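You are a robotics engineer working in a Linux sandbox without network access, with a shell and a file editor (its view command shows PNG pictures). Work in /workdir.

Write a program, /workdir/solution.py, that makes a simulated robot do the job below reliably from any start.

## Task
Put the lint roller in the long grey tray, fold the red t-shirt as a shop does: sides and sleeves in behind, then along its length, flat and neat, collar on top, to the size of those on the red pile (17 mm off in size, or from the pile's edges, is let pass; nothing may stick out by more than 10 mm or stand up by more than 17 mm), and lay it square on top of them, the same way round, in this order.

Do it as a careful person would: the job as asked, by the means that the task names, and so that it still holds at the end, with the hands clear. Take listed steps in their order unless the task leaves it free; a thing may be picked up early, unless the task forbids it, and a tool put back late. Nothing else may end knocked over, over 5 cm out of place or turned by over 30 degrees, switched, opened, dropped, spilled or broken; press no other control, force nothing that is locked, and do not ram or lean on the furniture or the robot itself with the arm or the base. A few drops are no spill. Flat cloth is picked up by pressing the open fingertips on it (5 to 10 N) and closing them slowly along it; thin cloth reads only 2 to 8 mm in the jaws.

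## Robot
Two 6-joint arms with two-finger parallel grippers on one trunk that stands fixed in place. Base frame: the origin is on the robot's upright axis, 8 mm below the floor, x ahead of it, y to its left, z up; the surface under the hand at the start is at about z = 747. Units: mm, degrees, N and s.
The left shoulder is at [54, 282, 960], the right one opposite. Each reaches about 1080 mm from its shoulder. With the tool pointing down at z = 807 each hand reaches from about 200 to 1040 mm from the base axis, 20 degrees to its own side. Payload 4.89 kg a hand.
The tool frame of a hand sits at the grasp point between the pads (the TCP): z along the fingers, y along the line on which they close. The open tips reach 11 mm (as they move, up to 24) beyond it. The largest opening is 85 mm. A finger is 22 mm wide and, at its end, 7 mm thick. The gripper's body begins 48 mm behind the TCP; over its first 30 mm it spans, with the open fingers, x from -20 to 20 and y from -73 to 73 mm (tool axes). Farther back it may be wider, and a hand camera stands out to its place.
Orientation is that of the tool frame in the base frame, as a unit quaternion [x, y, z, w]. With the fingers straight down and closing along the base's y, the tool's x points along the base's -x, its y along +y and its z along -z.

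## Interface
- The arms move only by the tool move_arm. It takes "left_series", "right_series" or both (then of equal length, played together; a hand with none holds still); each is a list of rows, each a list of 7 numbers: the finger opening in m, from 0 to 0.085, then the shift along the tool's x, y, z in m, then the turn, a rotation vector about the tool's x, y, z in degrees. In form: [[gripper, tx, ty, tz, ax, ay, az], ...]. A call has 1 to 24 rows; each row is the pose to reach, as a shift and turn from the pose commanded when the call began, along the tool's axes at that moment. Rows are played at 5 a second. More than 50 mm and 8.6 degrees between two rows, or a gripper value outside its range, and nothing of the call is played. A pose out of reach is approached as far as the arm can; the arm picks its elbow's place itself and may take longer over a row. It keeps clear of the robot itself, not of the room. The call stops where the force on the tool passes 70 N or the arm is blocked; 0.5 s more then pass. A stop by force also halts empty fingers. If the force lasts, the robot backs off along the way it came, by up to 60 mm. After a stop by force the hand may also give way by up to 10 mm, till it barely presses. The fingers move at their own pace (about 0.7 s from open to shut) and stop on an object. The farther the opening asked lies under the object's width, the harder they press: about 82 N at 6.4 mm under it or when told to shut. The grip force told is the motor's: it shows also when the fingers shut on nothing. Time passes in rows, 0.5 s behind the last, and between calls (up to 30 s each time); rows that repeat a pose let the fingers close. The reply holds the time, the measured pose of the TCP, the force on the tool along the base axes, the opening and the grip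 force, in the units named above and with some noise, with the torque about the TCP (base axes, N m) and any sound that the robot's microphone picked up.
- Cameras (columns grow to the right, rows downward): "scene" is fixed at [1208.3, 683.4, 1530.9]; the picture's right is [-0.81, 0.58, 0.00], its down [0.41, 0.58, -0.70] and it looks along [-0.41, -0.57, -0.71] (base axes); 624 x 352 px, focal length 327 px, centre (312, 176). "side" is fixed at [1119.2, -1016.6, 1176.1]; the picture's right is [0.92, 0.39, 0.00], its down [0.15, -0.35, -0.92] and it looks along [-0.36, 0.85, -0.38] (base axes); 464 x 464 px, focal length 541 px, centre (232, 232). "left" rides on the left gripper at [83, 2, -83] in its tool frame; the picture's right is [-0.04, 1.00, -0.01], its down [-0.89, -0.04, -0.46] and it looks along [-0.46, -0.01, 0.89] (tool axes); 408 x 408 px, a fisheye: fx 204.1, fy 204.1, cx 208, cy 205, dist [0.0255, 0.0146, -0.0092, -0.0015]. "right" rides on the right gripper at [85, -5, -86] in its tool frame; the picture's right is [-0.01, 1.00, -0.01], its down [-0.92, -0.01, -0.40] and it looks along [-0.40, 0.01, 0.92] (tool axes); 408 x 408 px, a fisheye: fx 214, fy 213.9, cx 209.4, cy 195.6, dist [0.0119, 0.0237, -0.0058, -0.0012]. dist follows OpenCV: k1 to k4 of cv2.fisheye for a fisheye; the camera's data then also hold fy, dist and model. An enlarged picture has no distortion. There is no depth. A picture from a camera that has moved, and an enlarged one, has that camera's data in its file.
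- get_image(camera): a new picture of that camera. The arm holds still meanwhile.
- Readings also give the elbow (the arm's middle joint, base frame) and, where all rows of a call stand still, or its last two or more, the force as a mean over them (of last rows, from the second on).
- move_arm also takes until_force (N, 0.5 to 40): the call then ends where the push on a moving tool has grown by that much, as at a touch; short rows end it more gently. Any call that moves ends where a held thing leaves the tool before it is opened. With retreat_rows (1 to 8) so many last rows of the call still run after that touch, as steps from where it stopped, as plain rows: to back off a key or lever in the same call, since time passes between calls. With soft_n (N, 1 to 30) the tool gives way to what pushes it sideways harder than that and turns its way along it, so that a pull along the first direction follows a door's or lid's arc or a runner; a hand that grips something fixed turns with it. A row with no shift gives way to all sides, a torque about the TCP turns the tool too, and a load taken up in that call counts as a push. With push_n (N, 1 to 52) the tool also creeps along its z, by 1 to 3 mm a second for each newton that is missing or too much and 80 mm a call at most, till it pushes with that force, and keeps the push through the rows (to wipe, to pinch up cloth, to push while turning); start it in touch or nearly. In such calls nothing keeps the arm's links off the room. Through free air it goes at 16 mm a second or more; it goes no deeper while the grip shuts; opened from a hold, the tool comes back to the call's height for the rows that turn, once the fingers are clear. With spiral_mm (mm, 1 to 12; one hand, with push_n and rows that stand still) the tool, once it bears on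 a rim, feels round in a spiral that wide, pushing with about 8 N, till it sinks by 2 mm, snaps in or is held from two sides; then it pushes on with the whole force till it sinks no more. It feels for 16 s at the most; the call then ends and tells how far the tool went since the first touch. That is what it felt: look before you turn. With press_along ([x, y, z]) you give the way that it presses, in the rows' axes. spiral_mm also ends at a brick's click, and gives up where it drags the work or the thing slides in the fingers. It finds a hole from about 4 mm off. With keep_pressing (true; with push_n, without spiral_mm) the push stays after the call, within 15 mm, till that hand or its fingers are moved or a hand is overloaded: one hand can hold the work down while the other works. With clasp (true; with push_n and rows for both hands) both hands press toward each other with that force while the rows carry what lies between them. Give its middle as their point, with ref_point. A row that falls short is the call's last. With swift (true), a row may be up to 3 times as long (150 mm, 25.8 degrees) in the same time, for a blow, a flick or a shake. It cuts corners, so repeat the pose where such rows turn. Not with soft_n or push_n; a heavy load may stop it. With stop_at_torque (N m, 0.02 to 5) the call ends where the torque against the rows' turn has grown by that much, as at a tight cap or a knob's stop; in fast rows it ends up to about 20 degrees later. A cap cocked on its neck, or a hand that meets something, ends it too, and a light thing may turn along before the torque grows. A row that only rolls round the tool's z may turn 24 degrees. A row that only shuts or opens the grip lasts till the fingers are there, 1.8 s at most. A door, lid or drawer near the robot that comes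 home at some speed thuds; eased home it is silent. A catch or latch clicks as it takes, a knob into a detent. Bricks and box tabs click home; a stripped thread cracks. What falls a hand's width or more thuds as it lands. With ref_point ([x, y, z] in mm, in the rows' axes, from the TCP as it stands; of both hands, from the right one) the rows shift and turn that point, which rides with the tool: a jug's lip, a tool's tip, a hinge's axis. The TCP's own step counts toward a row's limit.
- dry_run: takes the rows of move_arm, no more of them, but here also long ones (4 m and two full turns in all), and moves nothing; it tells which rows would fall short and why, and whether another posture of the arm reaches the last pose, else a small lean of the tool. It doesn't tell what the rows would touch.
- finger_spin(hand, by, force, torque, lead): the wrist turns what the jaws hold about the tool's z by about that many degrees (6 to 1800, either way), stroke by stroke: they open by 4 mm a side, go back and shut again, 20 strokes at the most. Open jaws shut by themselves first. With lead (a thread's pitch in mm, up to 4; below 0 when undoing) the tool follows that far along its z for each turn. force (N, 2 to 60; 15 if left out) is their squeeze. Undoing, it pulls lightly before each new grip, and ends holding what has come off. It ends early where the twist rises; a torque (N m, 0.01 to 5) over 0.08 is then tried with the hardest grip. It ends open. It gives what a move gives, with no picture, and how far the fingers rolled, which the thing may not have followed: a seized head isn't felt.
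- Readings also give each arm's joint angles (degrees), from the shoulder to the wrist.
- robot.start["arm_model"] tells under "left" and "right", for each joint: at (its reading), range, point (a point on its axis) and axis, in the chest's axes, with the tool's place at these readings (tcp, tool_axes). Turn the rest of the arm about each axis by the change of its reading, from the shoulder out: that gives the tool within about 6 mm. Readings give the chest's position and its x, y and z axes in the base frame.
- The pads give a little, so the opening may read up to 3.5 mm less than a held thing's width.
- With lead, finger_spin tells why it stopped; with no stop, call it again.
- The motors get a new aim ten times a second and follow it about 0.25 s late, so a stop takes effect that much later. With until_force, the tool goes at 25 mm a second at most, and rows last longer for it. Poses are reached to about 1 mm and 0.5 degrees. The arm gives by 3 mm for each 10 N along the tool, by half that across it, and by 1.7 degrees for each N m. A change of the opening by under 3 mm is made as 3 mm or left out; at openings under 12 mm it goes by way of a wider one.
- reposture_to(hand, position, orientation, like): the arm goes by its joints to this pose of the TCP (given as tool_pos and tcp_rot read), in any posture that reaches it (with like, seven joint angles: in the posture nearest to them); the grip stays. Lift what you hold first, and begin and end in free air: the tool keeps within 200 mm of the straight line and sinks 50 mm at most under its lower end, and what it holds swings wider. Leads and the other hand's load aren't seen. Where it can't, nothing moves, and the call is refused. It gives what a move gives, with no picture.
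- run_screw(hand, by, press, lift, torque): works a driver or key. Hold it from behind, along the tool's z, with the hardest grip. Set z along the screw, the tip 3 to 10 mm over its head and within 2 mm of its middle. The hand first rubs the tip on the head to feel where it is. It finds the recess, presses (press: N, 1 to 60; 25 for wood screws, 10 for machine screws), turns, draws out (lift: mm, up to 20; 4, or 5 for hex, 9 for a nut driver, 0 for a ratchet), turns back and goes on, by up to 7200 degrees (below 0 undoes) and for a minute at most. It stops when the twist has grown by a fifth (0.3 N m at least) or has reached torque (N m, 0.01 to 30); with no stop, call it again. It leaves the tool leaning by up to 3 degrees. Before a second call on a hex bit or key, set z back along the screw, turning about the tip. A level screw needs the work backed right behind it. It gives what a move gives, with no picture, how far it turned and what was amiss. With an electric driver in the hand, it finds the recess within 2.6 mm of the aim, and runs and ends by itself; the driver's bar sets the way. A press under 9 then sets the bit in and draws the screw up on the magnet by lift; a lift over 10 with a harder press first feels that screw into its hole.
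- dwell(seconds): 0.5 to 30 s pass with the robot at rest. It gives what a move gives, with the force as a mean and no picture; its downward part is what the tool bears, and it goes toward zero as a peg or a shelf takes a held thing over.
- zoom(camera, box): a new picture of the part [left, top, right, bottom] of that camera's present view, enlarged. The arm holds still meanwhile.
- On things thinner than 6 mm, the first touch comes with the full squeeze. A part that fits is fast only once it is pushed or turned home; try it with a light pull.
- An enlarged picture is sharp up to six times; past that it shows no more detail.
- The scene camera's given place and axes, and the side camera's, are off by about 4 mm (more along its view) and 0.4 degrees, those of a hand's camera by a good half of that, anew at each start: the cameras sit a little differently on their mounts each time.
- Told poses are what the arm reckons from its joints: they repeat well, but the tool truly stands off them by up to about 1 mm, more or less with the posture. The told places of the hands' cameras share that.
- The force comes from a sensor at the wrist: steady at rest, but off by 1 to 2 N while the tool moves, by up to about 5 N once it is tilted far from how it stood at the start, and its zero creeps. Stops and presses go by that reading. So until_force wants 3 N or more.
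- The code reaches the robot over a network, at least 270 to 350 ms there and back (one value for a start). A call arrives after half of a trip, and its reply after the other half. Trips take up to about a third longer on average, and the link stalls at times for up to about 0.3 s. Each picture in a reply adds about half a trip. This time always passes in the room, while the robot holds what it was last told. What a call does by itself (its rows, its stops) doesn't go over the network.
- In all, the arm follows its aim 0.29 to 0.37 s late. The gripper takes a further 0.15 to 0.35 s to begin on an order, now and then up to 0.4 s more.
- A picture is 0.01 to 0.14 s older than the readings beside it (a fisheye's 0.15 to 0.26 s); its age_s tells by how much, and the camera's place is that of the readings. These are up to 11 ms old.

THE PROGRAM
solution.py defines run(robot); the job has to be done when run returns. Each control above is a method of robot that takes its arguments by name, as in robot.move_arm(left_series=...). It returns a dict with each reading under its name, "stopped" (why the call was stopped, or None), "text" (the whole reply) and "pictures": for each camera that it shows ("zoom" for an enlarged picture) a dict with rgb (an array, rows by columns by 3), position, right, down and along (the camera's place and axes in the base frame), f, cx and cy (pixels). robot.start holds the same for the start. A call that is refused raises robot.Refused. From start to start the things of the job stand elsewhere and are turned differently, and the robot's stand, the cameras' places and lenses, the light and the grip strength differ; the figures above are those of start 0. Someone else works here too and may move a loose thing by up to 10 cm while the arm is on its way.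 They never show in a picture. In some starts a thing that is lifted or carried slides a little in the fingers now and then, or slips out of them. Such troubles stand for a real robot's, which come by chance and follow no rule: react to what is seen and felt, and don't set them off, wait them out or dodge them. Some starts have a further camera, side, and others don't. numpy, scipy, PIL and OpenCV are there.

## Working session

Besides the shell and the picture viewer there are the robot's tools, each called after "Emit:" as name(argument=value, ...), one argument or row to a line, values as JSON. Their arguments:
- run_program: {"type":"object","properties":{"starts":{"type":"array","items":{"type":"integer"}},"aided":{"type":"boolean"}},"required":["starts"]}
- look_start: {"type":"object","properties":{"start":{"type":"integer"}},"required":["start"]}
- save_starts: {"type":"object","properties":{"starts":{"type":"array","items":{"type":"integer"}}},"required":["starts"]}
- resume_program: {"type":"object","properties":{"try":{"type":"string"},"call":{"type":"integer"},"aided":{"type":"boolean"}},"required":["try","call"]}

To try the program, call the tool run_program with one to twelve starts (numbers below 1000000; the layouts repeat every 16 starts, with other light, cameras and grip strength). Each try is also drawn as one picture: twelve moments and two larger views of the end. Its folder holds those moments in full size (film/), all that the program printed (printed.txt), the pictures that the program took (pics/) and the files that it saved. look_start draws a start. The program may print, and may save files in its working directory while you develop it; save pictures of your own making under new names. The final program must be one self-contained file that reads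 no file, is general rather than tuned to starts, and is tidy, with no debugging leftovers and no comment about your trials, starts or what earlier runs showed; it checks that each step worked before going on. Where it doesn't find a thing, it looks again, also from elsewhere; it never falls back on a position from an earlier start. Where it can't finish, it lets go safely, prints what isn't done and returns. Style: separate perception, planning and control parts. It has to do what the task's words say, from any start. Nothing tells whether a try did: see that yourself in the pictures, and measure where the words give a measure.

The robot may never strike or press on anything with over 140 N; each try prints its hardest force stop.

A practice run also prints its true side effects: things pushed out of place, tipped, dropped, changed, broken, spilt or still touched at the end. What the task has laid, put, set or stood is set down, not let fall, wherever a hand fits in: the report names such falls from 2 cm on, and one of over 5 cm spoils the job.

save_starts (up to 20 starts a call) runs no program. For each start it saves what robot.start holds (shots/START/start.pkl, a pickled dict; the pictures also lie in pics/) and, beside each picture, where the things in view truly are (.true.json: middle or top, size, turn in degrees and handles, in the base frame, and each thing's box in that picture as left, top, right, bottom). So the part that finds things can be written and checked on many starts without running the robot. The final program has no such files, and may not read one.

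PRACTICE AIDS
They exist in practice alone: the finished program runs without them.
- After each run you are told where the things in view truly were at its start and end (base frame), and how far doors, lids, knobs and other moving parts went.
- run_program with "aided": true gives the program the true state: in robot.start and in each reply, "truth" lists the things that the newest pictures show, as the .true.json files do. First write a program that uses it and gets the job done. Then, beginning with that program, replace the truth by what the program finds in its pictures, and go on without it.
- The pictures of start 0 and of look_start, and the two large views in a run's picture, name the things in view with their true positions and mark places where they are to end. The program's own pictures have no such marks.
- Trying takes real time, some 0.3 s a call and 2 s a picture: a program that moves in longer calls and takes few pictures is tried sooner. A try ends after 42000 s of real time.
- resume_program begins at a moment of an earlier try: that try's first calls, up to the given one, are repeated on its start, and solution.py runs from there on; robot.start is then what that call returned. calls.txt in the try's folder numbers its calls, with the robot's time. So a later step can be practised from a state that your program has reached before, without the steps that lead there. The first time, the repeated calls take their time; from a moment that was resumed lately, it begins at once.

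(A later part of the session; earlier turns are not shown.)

Emit:
run_program(
  starts=[240,242,244,245,246,247,248,249,251,252,253,254],
  aided=true,
)

```text
start 240: the program ran to its end; ended at 280 s after 126 calls; force stops 0; side effects: none; picture: runs/013_start240/film.png
truly, at the start (base frame, mm): lint roller middle [896.0, 390.0, 771.0], turned -151.0 degrees; roller tray top [903.0, -479.0, 751.0], turned -93.0 degrees; red t-shirt middle [781.0, -27.0, 750.0], its own corners (two of the hem, then the upper outer ends) [[545.0, 134.0, 749.0], [554.0, -199.0, 750.0], [902.0, -276.0, 750.0], [889.0, 229.0, 750.0]], the middle of its top edge [984.0, -21.0, 749.0], 100% lying open; folded red t-shirt middle [673.0, -428.0, 799.0], turned -92.0 degrees; folded red t-shirt middle [672.0, -429.0, 778.0], turned -91.0 degrees; folded red t-shirt middle [678.0, -437.0, 757.0], turned -94.0 degrees
truly, at the end (base frame, mm): lint roller middle [904.0, -484.0, 774.0], turned 177.0 degrees; roller tray top [903.0, -479.0, 751.0], turned -93.0 degrees; red t-shirt middle [660.0, -428.0, 823.0], its own corners (two of the hem, then the upper outer ends) [[729.0, -385.0, 816.0], [696.0, -484.0, 818.0], [699.0, -423.0, 811.0], [742.0, -438.0, 811.0]], the middle of its top edge [790.0, -443.0, 807.0], 31% lying open; folded red t-shirt middle [671.0, -429.0, 799.0], turned -92.0 degrees; folded red t-shirt middle [670.0, -431.0, 778.0], turned -91.0 degrees; folded red t-shirt middle [676.0, -438.0, 757.0], turned -94.0 degrees; long grey tray middle [903.0, -479.0, 760.0], turned -93.0 degrees

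start 242: the program ran to its end; ended at 226 s after 104 calls; force stops 0; side effects: none; picture: runs/013_start242/film.png
truly, at the start (base frame, mm): lint roller middle [849.0, 359.0, 757.0], turned 35.0 degrees; roller tray top [836.0, -448.0, 740.0], turned -103.0 degrees; red t-shirt middle [733.0, -27.0, 738.0], its own corners (two of the hem, then the upper outer ends) [[503.0, 142.0, 738.0], [500.0, -191.0, 738.0], [845.0, -281.0, 739.0], [850.0, 224.0, 739.0]], the middle of its top edge [936.0, -29.0, 737.0], 100% lying open; folded red t-shirt middle [559.0, -439.0, 788.0], turned -92.0 degrees; folded red t-shirt middle [561.0, -436.0, 767.0], turned -91.0 degrees; folded red t-shirt middle [567.0, -444.0, 746.0], turned -93.0 degrees; long grey tray middle [836.0, -448.0, 748.0], turned -103.0 degrees
truly, at the end (base frame, mm): lint roller middle [837.0, -443.0, 761.0], turned -13.0 degrees; roller tray top [836.0, -449.0, 740.0], turned -103.0 degrees; red t-shirt middle [540.0, -442.0, 812.0], its own corners (two of the hem, then the upper outer ends) [[615.0, -376.0, 801.0], [604.0, -475.0, 802.0], [595.0, -421.0, 802.0], [608.0, -476.0, 809.0]], the middle of its top edge [669.0, -452.0, 800.0], 31% lying open; folded red t-shirt middle [559.0, -440.0, 788.0], turned -92.0 degrees; folded red t-shirt middle [560.0, -438.0, 767.0], turned -91.0 degrees; folded red t-shirt middle [565.0, -445.0, 746.0], turned -94.0 degrees; long grey tray middle [836.0, -449.0, 748.0], turned -103.0 degrees

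start 244: the program ran to its end; ended at 134 s after 68 calls; force stops 0; side effects: none; picture: runs/013_start244/film.png
truly, at the start (base frame, mm): lint roller middle [738.0, 365.0, 757.0], turned 130.0 degrees; roller tray top [848.0, -448.0, 739.0], turned -102.0 degrees; red t-shirt middle [759.0, -25.0, 738.0], its own corners (two of the hem, then the upper outer ends) [[535.0, 152.0, 737.0], [519.0, -180.0, 738.0], [861.0, -282.0, 738.0], [885.0, 222.0, 738.0]], the middle of its top edge [961.0, -34.0, 737.0], 100% lying open; folded red t-shirt middle [589.0, -410.0, 787.0], turned -100.0 degrees; folded red t-shirt middle [587.0, -412.0, 766.0], turned -99.0 degrees; folded red t-shirt middle [592.0, -420.0, 745.0], turned -102.0 degrees; long grey tray middle [848.0, -448.0, 748.0], turned -102.0 degrees
truly, at the end (base frame, mm): lint roller middle [853.0, -447.0, 761.0], turned -11.0 degrees; roller tray top [848.0, -448.0, 739.0], turned -102.0 degrees; red t-shirt middle [765.0, -1.0, 742.0], its own corners (two of the hem, then the upper outer ends) [[539.0, 52.0, 737.0], [535.0, 19.0, 737.0], [878.0, 49.0, 736.0], [861.0, -86.0, 742.0]], the middle of its top edge [962.0, -31.0, 737.0], 50% lying open; child shirts carton middle [1116.0, 325.0, 834.0], turned -95.0 degrees
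EXC

start 245: the program ran to its end; ended at 190 s after 91 calls; force stops 0; side effects: none; picture: runs/013_start245/film.png
truly, at the start (base frame, mm): lint roller middle [746.0, 235.0, 751.0], turned -117.0 degrees; roller tray top [874.0, -539.0, 734.0], turned -101.0 degrees; red t-shirt middle [773.0, -73.0, 733.0], its own corners (two of the hem, then the upper outer ends) [[543.0, 96.0, 732.0], [539.0, -237.0, 733.0], [885.0, -326.0, 733.0], [890.0, 179.0, 733.0]], the middle of its top edge [975.0, -75.0, 732.0], 100% lying open; folded red t-shirt middle [614.0, -380.0, 782.0], turned -94.0 degrees; folded red t-shirt middle [616.0, -379.0, 761.0], turned -93.0 degrees; folded red t-shirt middle [619.0, -387.0, 740.0], turned -95.0 degrees; long grey tray middle [874.0, -539.0, 742.0], turned -101.0 degrees
truly, at the end (base frame, mm): lint roller middle [878.0, -544.0, 755.0], turned 168.0 degrees; roller tray top [876.0, -539.0, 734.0], turned -101.0 degrees; red t-shirt middle [590.0, -382.0, 808.0], its own corners (two of the hem, then the upper outer ends) [[649.0, -358.0, 795.0], [643.0, -419.0, 798.0], [639.0, -370.0, 797.0], [656.0, -420.0, 804.0]], the middle of its top edge [727.0, -380.0, 794.0], 32% lying open; folded red t-shirt middle [614.0, -380.0, 782.0], turned -94.0 degrees; folded red t-shirt middle [616.0, -379.0, 761.0], turned -93.0 degrees; folded red t-shirt middle [619.0, -387.0, 740.0], turned -95.0 degrees; long grey tray middle [876.0, -539.0, 742.0], turned -101.0 degrees

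start 246: the program ran to its end; ended at 132 s after 64 calls; force stops 0; side effects: none; picture: runs/013_start246/film.png
truly, at the start (base frame, mm): lint roller middle [723.0, 353.0, 754.0], turned -93.0 degrees; roller tray top [872.0, -389.0, 737.0], turned -68.0 degrees; red t-shirt middle [752.0, 50.0, 737.0], its own corners (two of the hem, then the upper outer ends) [[513.0, 192.0, 735.0], [539.0, -139.0, 735.0], [853.0, -97.0, 748.0], [852.0, 304.0, 736.0]], the middle of its top edge [956.0, 57.0, 735.0], 96% lying open; folded red t-shirt middle [646.0, -310.0, 785.0], turned -93.0 degrees; folded red t-shirt middle [644.0, -312.0, 764.0], turned -91.0 degrees; folded red t-shirt middle [650.0, -320.0, 743.0], turned -94.0 degrees; long grey tray middle [872.0, -389.0, 745.0], turned -68.0 degrees
truly, at the end (base frame, mm): lint roller middle [873.0, -392.0, 758.0], turned -158.0 degrees; roller tray top [872.0, -389.0, 737.0], turned -68.0 degrees; red t-shirt middle [768.0, 14.0, 740.0], its own corners (two of the hem, then the upper outer ends) [[538.0, 52.0, 735.0], [544.0, 8.0, 735.0], [877.0, 75.0, 735.0], [869.0, -59.0, 745.0]], the middle of its top edge [968.0, 8.0, 735.0], 50% lying open; child shirts carton middle [1053.0, 470.0, 836.0], turned -91.0 degrees
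EXC

start 247: the program ran to its end; ended at 270 s after 120 calls; force stops 0; side effects: none; picture: runs/013_start247/film.png
truly, at the start (base frame, mm): lint roller middle [811.0, 335.0, 767.0], turned -106.0 degrees; roller tray top [861.0, -494.0, 748.0], turned -82.0 degrees; red t-shirt middle [769.0, -40.0, 747.0], its own corners (two of the hem, then the upper outer ends) [[532.0, 118.0, 746.0], [543.0, -215.0, 747.0], [893.0, -288.0, 747.0], [875.0, 216.0, 747.0]], the middle of its top edge [972.0, -33.0, 746.0], 100% lying open; folded red t-shirt middle [640.0, -398.0, 797.0], turned -94.0 degrees; folded red t-shirt middle [639.0, -399.0, 775.0], turned -92.0 degrees; folded red t-shirt middle [644.0, -407.0, 755.0], turned -95.0 degrees; long grey tray middle [861.0, -494.0, 757.0], turned -82.0 degrees
truly, at the end (base frame, mm): lint roller middle [864.0, -493.0, 770.0], turned -172.0 degrees; roller tray top [861.0, -494.0, 748.0], turned -82.0 degrees; red t-shirt middle [617.0, -396.0, 823.0], its own corners (two of the hem, then the upper outer ends) [[688.0, -385.0, 817.0], [687.0, -429.0, 809.0], [660.0, -360.0, 816.0], [684.0, -449.0, 820.0]], the middle of its top edge [743.0, -402.0, 809.0], 29% lying open; folded red t-shirt middle [640.0, -398.0, 797.0], turned -94.0 degrees; folded red t-shirt middle [639.0, -399.0, 775.0], turned -92.0 degrees; folded red t-shirt middle [644.0, -407.0, 755.0], turned -95.0 degrees; long grey tray middle [861.0, -494.0, 757.0], turned -82.0 degrees; child shirts carton middle [1023.0, -617.0, 845.0], turned -93.0 degrees

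start 248: the program ran to its end; ended at 283 s after 134 calls; force stops 0; side effects: none; picture: runs/013_start248/film.png
truly, at the start (base frame, mm): lint roller middle [711.0, 377.0, 765.0], turned -70.0 degrees; roller tray top [940.0, -331.0, 748.0], turned -83.0 degrees; red t-shirt middle [769.0, 39.0, 747.0], its own corners (two of the hem, then the upper outer ends) [[516.0, 172.0, 746.0], [567.0, -158.0, 747.0], [923.0, -187.0, 746.0], [865.0, 287.0, 745.0]], the middle of its top edge [958.0, 65.0, 762.0], 100% lying open; folded red t-shirt middle [685.0, -410.0, 796.0], turned -93.0 degrees; folded red t-shirt middle [684.0, -416.0, 775.0], turned -92.0 degrees; folded red t-shirt middle [690.0, -424.0, 754.0], turned -95.0 degrees
truly, at the end (base frame, mm): lint roller middle [941.0, -339.0, 769.0], turned 7.0 degrees; roller tray top [941.0, -331.0, 748.0], turned -83.0 degrees; red t-shirt middle [672.0, -407.0, 823.0], its own corners (two of the hem, then the upper outer ends) [[738.0, -390.0, 809.0], [726.0, -436.0, 811.0], [739.0, -371.0, 821.0], [729.0, -444.0, 811.0]], the middle of its top edge [802.0, -407.0, 808.0], 30% lying open; folded red t-shirt middle [685.0, -410.0, 796.0], turned -93.0 degrees; folded red t-shirt middle [684.0, -416.0, 775.0], turned -92.0 degrees; folded red t-shirt middle [690.0, -424.0, 754.0], turned -95.0 degrees; long grey tray middle [941.0, -331.0, 757.0], turned -83.0 degrees; child shirts carton middle [1124.0, -473.0, 839.0], turned -89.0 degrees

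start 249: the program ran to its end; ended at 133 s after 62 calls; force stops 0; side effects: none; picture: runs/013_start249/film.png
truly, at the start (base frame, mm): lint roller middle [704.0, 385.0, 760.0], turned 137.0 degrees; roller tray top [847.0, -425.0, 742.0], turned -103.0 degrees; red t-shirt middle [766.0, -12.0, 742.0], its own corners (two of the hem, then the upper outer ends) [[719.0, 66.0, 757.0], [524.0, -167.0, 743.0], [869.0, -264.0, 741.0], [877.0, 241.0, 741.0]], the middle of its top edge [961.0, -13.0, 740.0], 94% lying open; folded red t-shirt middle [583.0, -360.0, 790.0], turned -93.0 degrees; folded red t-shirt middle [584.0, -358.0, 769.0], turned -91.0 degrees; folded red t-shirt middle [589.0, -365.0, 748.0], turned -94.0 degrees; long grey tray middle [847.0, -425.0, 751.0], turned -103.0 degrees
truly, at the end (base frame, mm): lint roller middle [639.0, 152.0, 760.0], turned 91.0 degrees; roller tray top [847.0, -425.0, 742.0], turned -103.0 degrees; red t-shirt middle [766.0, -13.0, 742.0], its own corners (two of the hem, then the upper outer ends) [[719.0, 66.0, 758.0], [524.0, -167.0, 742.0], [869.0, -264.0, 740.0], [876.0, 241.0, 740.0]], the middle of its top edge [961.0, -13.0, 740.0], 94% lying open
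EXC

start 251: the program ran to its end; ended at 147 s after 71 calls; force stops 0; side effects: none; picture: runs/013_start251/film.png
truly, at the start (base frame, mm): lint roller middle [897.0, 307.0, 763.0], turned -114.0 degrees; roller tray top [939.0, -487.0, 746.0], turned -108.0 degrees; red t-shirt middle [789.0, -55.0, 744.0], its own corners (two of the hem, then the upper outer ends) [[550.0, 101.0, 744.0], [565.0, -231.0, 744.0], [915.0, -302.0, 745.0], [892.0, 202.0, 745.0]], the middle of its top edge [992.0, -46.0, 744.0], 100% lying open; folded red t-shirt middle [659.0, -476.0, 794.0], turned -99.0 degrees; folded red t-shirt middle [658.0, -481.0, 773.0], turned -97.0 degrees; folded red t-shirt middle [663.0, -489.0, 752.0], turned -100.0 degrees
truly, at the end (base frame, mm): lint roller middle [931.0, -487.0, 767.0], turned -20.0 degrees; roller tray top [937.0, -487.0, 746.0], turned -109.0 degrees; red t-shirt middle [791.0, 59.0, 749.0], its own corners (two of the hem, then the upper outer ends) [[561.0, 99.0, 744.0], [564.0, 81.0, 743.0], [906.0, 135.0, 743.0], [895.0, -18.0, 748.0]], the middle of its top edge [991.0, 36.0, 744.0], 49% lying open; child shirts carton middle [1116.0, 319.0, 839.0], turned -89.0 degrees
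EXC

start 252: the program ran to its end; ended at 141 s after 67 calls; force stops 0; side effects: none; picture: runs/013_start252/film.png
truly, at the start (base frame, mm): lint roller middle [671.0, 373.0, 765.0], turned 26.0 degrees; roller tray top [898.0, -414.0, 747.0], turned -110.0 degrees; red t-shirt middle [763.0, 28.0, 746.0], its own corners (two of the hem, then the upper outer ends) [[518.0, 169.0, 745.0], [552.0, -163.0, 745.0], [910.0, -200.0, 745.0], [860.0, 280.0, 745.0]], the middle of its top edge [952.0, 61.0, 745.0], 100% lying open; folded red t-shirt middle [648.0, -343.0, 795.0], turned -95.0 degrees; folded red t-shirt middle [646.0, -347.0, 774.0], turned -94.0 degrees; folded red t-shirt middle [652.0, -355.0, 753.0], turned -96.0 degrees; long grey tray middle [898.0, -414.0, 755.0], turned -110.0 degrees
truly, at the end (base frame, mm): lint roller middle [897.0, -410.0, 768.0], turned -20.0 degrees; roller tray top [898.0, -414.0, 747.0], turned -110.0 degrees; red t-shirt middle [766.0, -7.0, 751.0], its own corners (two of the hem, then the upper outer ends) [[539.0, 13.0, 745.0], [536.0, -32.0, 745.0], [866.0, 66.0, 750.0], [864.0, -46.0, 744.0]], the middle of its top edge [964.0, -3.0, 745.0], 51% lying open; folded red t-shirt middle [648.0, -343.0, 795.0], turned -95.0 degrees; folded red t-shirt middle [646.0, -347.0, 774.0], turned -94.0 degrees; folded red t-shirt middle [652.0, -355.0, 753.0], turned -96.0 degrees; long grey tray middle [898.0, -414.0, 755.0], turned -110.0 degrees; child shirts carton middle [1073.0, -520.0, 847.0], turned -92.0 degrees
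EXC

start 253: the program ran to its end; ended at 287 s after 127 calls; force stops 0; side effects: none; picture: runs/013_start253/film.png
truly, at the start (base frame, mm): lint roller middle [689.0, 454.0, 768.0], turned -66.0 degrees; roller tray top [880.0, -363.0, 751.0], turned -114.0 degrees; red t-shirt middle [765.0, 54.0, 749.0], its own corners (two of the hem, then the upper outer ends) [[520.0, 200.0, 749.0], [549.0, -132.0, 749.0], [902.0, -187.0, 750.0], [858.0, 315.0, 750.0]], the middle of its top edge [967.0, 72.0, 748.0], 100% lying open; folded red t-shirt middle [627.0, -375.0, 799.0], turned -91.0 degrees; folded red t-shirt middle [626.0, -376.0, 778.0], turned -90.0 degrees; folded red t-shirt middle [632.0, -384.0, 757.0], turned -92.0 degrees
truly, at the end (base frame, mm): lint roller middle [876.0, -367.0, 772.0], turned 157.0 degrees; roller tray top [880.0, -363.0, 751.0], turned -114.0 degrees; red t-shirt middle [609.0, -381.0, 821.0], its own corners (two of the hem, then the upper outer ends) [[697.0, -299.0, 816.0], [682.0, -431.0, 815.0], [667.0, -373.0, 812.0], [682.0, -389.0, 815.0]], the middle of its top edge [731.0, -390.0, 811.0], 30% lying open; folded red t-shirt middle [627.0, -379.0, 799.0], turned -92.0 degrees; folded red t-shirt middle [625.0, -379.0, 778.0], turned -91.0 degrees; folded red t-shirt middle [631.0, -387.0, 757.0], turned -93.0 degrees; long grey tray middle [880.0, -363.0, 759.0], turned -114.0 degrees; child shirts carton middle [1071.0, -480.0, 847.0], turned -100.0 degrees

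start 254: the program ran to its end; ended at 223 s after 105 calls; force stops 0; side effects: none; picture: runs/013_start254/film.png
truly, at the start (base frame, mm): lint roller middle [796.0, 436.0, 772.0], turned -153.0 degrees; roller tray top [856.0, -381.0, 753.0], turned -86.0 degrees; red t-shirt middle [793.0, 48.0, 752.0], its own corners (two of the hem, then the upper outer ends) [[560.0, 213.0, 751.0], [562.0, -120.0, 752.0], [909.0, -203.0, 752.0], [905.0, 301.0, 752.0]], the middle of its top edge [995.0, 50.0, 751.0], 100% lying open; folded red t-shirt middle [626.0, -388.0, 801.0], turned -94.0 degrees; folded red t-shirt middle [626.0, -388.0, 780.0], turned -93.0 degrees; folded red t-shirt middle [630.0, -395.0, 759.0], turned -96.0 degrees; long grey tray middle [856.0, -381.0, 762.0], turned -86.0 degrees
truly, at the end (base frame, mm): lint roller middle [855.0, -383.0, 776.0], turned -175.0 degrees; roller tray top [856.0, -382.0, 753.0], turned -86.0 degrees; red t-shirt middle [607.0, -381.0, 828.0], its own corners (two of the hem, then the upper outer ends) [[654.0, -360.0, 814.0], [659.0, -405.0, 816.0], [660.0, -356.0, 812.0], [690.0, -424.0, 820.0]], the middle of its top edge [746.0, -388.0, 811.0], 30% lying open; folded red t-shirt middle [626.0, -388.0, 801.0], turned -94.0 degrees; folded red t-shirt middle [626.0, -388.0, 780.0], turned -93.0 degrees; folded red t-shirt middle [630.0, -395.0, 759.0], turned -96.0 degrees; long grey tray middle [856.0, -382.0, 762.0], turned -86.0 degrees; child shirts carton middle [1072.0, -521.0, 846.0], turned -95.0 degrees
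```

```bash
cd /workdir; cat > dev/s.sh <<'EOF'
#!/bin/bash
# usage: s.sh batch pattern
for d in runs/$1_*; do echo "== ${d##*start}"; grep -E "$2" $d/log.txt | sed -E 's/^\[[0-9]+\] #[0-9]+ rt[0-9]+//; s/, /,/g; s/ corn.*//; s/ mid \[[^]]*\]//; s/^ +/ /' | cut -c1-${3:-200}; done
EOF
chmod +x dev/s.sh; dev/s.sh 013 "VAR|strip|widths|pinch|bite \{|folded shirt|stack \[|END|Trouble|Error"
```

```text
== 240
VAR (32,50,55)
 pinch {'right': 2.8,'left': 2.8}
 strip [768.1,29.5,747.4,1.9] 439 179
 widths [181,182,181,181,180,180,180,180,179,178,177,173,173,174,174,174] out 1
 strip own [[-219,21,2],[-218,-22,2],[113,64,2],[124,-70,6]] neck [210,-3,2] top 19
 pinch {'left': 5.9,'right': 5.9}
 folded shirt [772.5,37.0,747.4,6.4] 242 192
 widths [175,174,174,186,193,194,196,195] out 2
 folded shirt own [[53,44,2],[33,-36,4],[15,21,7],[56,-33,8]] neck [113,-11,2] top 38
 bite {'left': 5.9,'right': 7.3} [0.1,0.5]
 stack [672.6,-430.6,747.4,-1.0] 233 194
 widths [170,175,186,191,196,203,212,212] out 11
 END own [[56,46,6],[27,-54,8],[28,7,1],[71,-7,1]] neck [119,-10,-3] top 38
== 242
VAR (32,50,55)
 pinch {'right': 4.1,'left': 3.2}
 strip [726.3,10.2,735.9,-0.5] 440 171
 widths [176,175,174,173,172,173,172,171,170,170,168,167,168,166,167,165] out 3
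 strip own [[-226,26,2],[-217,-12,1],[122,76,1],[116,-72,7]] neck [210,-1,1] top 22
 pinch {'left': 8.0,'right': 6.8}
 folded shirt [728.7,10.3,735.9,0.3] 242 184
 widths [172,173,176,184,191,198,193,184] out 11
 folded shirt own [[51,67,5],[51,-28,5],[34,45,5],[38,-52,19]] neck [112,-3,1] top 42
 bite {'left': 6.5,'right': 6.5} [-3.3,1.1]
 stack [552.4,-443.0,735.9,-2.7] 249 200
 widths [178,179,186,193,201,209,212,210] out 6
 END own [[54,66,3],[46,-33,4],[35,20,4],[50,-34,11]] neck [110,-8,2] top 40
== 244
VAR (26,38,45)
 pinch {'right': 3.2,'left': 3.2}
 raise Trouble('a hand fell short of its way')
core.Trouble: a hand fell short of its way
== 245
VAR (26,38,45)
 pinch {'right': 4.0,'left': 3.5}
 strip [764.7,21.5,730.3,-0.4] 436 181
 widths [182,182,182,183,181,181,182,182,182,179,178,175,174,172,171,170] out 1
 strip own [[-223,17,2],[-218,-37,2],[116,55,1],[117,-78,9]] neck [211,6,2] top 21
 pinch {'left': 7.2,'right': 6.7}
 folded shirt [774.2,19.5,730.3,-2.3] 243 188
 widths [184,184,186,185,190,196,192,189] out 6
 folded shirt own [[49,40,3],[45,-41,6],[26,33,7],[41,-57,19]] neck [114,9,2] top 40
 bite {'left': 6.7,'right': 6.4} [0.2,0.4]
 stack [610.4,-385.5,730.3,-2.9] 251 205
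 widths [194,192,193,197,205,211,217,216,211] out 6
 END own [[33,24,2],[32,-37,5],[24,12,4],[45,-37,11]] neck [113,8,1] top 48
== 246
VAR A
 pinch {'right': 3.0,'left': 3.0}
 self.strip = self.locate('strip')
 raise Trouble('a hand fell short of its way')
core.Trouble: a hand fell short of its way
== 247
VAR (20,50,40)
 pinch {'right': 4.0,'left': 4.0}
 strip [762.4,18.0,744.6,1.5] 432 166
 widths [165,166,166,166,167,168,167,167,167,167,165,165,165,165,164,163] out 1
 strip own [[-225,12,1],[-222,-14,1],[112,70,1],[116,-69,6]] neck [208,5,1] top 22
 pinch {'left': 8.0,'right': 8.0}
 folded shirt [769.4,14.9,744.6,0.1] 231 176
 widths [178,174,173,172,177,178,178,173] out 1
 folded shirt own [[53,26,2],[53,-26,8],[8,52,8],[34,-57,17]] neck [107,5,1] top 46
 bite {'left': 7.6,'right': 7.6} [0.8,2.3]
 stack [631.7,-400.5,744.6,-3.0] 240 187
 widths [185,180,185,183,188,191,196,196] out 6
 END own [[47,16,10],[49,-28,2],[17,39,9],[47,-48,13]] neck [103,3,2] top 45
== 248
VAR (26,50,45)
 pinch {'left': 4.0,'right': 3.6}
 strip [777.1,-47.6,744.6,2.4] 441 173
 widths [172,173,173,174,174,175,175,175,175,174,172,170,171,171,170,171] out 1
 strip own [[-217,9,1],[-219,-21,1],[120,71,8],[124,-75,0]] neck [212,6,2] top 22
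 pinch {'left': 6.8,'right': 6.5}
 folded shirt [781.3,-44.6,744.6,3.2] 249 182
 widths [186,182,182,180,183,185,182,178] out 2
 folded shirt own [[41,14,2],[27,-33,2],[39,53,11],[23,-63,10]] neck [117,5,1] top 46
 bite {'left': 6.5,'right': 7.2} [-1.4,-2.5]
 stack [684.6,-409.7,744.6,-0.5] 247 192
 widths [185,184,187,188,193,201,206,206] out 9
 END own [[52,23,2],[42,-24,4],[52,42,14],[46,-32,4]] neck [117,9,1] top 44
== 249
VAR A
 raise Trouble(f'the arm was stopped: {stopped}')
core.Trouble: the arm was stopped: stopped in row 3 (right hand): the held thing left the tool; the commanded pose is now the measured one
== 251
VAR (26,50,45)
 pinch {'right': 3.2,'left': 3.2}
 raise Trouble('a hand fell short of its way')
core.Trouble: a hand fell short of its way
== 252
VAR (26,50,45)
 pinch {'left': 3.8,'right': 3.5}
 self.strip = self.locate('strip')
 raise Trouble('a hand fell short of its way')
core.Trouble: a hand fell short of its way
== 253
VAR (34,54,45)
 pinch {'right': 2.9,'left': 2.9}
 strip [767.9,22.9,746.9,-2.1] 437 171
 widths [174,176,176,172,172,171,171,171,170,169,169,168,167,166,165,165] out 4
 strip own [[-227,41,1],[-217,-15,1],[120,75,1],[113,-68,7]] neck [209,-3,1] top 24
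 pinch {'left': 4.9,'right': 4.9}
 folded shirt [771.5,26.1,746.9,-0.1] 236 185
 widths [176,174,177,179,186,192,192,190] out 3
 folded shirt own [[65,68,1],[50,-35,4],[27,37,4],[52,-37,12]] neck [110,-2,1] top 39
 bite {'left': 5.5,'right': 6.4} [-2.3,1.5]
 stack [621.2,-383.7,746.9,-1.5] 236 206
 widths [178,183,185,200,209,221,225,216] out 10
 END own [[67,82,7],[57,-50,6],[40,7,3],[55,-8,6]] neck [104,-7,2] top 37
== 254
VAR (20,25,45)
 pinch {'right': 4.1,'left': 3.3}
 strip [780.9,62.2,749.8,0.1] 437 169
 widths [170,169,170,169,169,169,169,169,170,169,167,165,165,163,165,165] out 0
 strip own [[-222,14,1],[-219,-12,1],[120,76,0],[118,-65,7]] neck [212,9,1] top 24
 pinch {'left': 7.0,'right': 7.8}
 folded shirt [787.7,58.3,749.8,-1.7] 246 177
 widths [180,177,180,176,177,180,177,175] out 2
 folded shirt own [[36,34,1],[39,-19,1],[24,60,9],[44,-53,9]] neck [116,4,1] top 44
 bite {'left': 8.1,'right': 7.8} [2.1,1.5]
 stack [627.1,-384.1,749.8,-4.1] 256 188
 widths [177,180,178,183,188,193,197,200,203] out 7
 END own [[26,30,2],[34,-15,4],[32,34,0],[66,-31,8]] neck [120,8,-1] top 57
```

```bash
cd /workdir; ls; ls dev; ls runs | tail -20; wc -l dev/core.py solution.py
```

```text
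dev
pics
runs
shots
solution.py
start0
__pycache__
a.png
b.png
core.py
core_011.py
exp_008.py
exp_z.py
lib.py
m.py
mont.py
s.sh
scenes0.png
scenes1.png
st.py
t1.py
t_perc.py
t_reach.py
t_shirt.py
t_strip.py
t_tray.py
t_tray2.py
t_tray3.py
truths.py
wrap.py
012_start228
012_start230
012_start232
012_start233
012_start235
012_start236
012_start241
012_start242
013_start240
013_start242
013_start244
013_start245
013_start246
013_start247
013_start248
013_start249
013_start251
013_start252
013_start253
013_start254
  938 dev/core.py
   27 solution.py
  965 total
```

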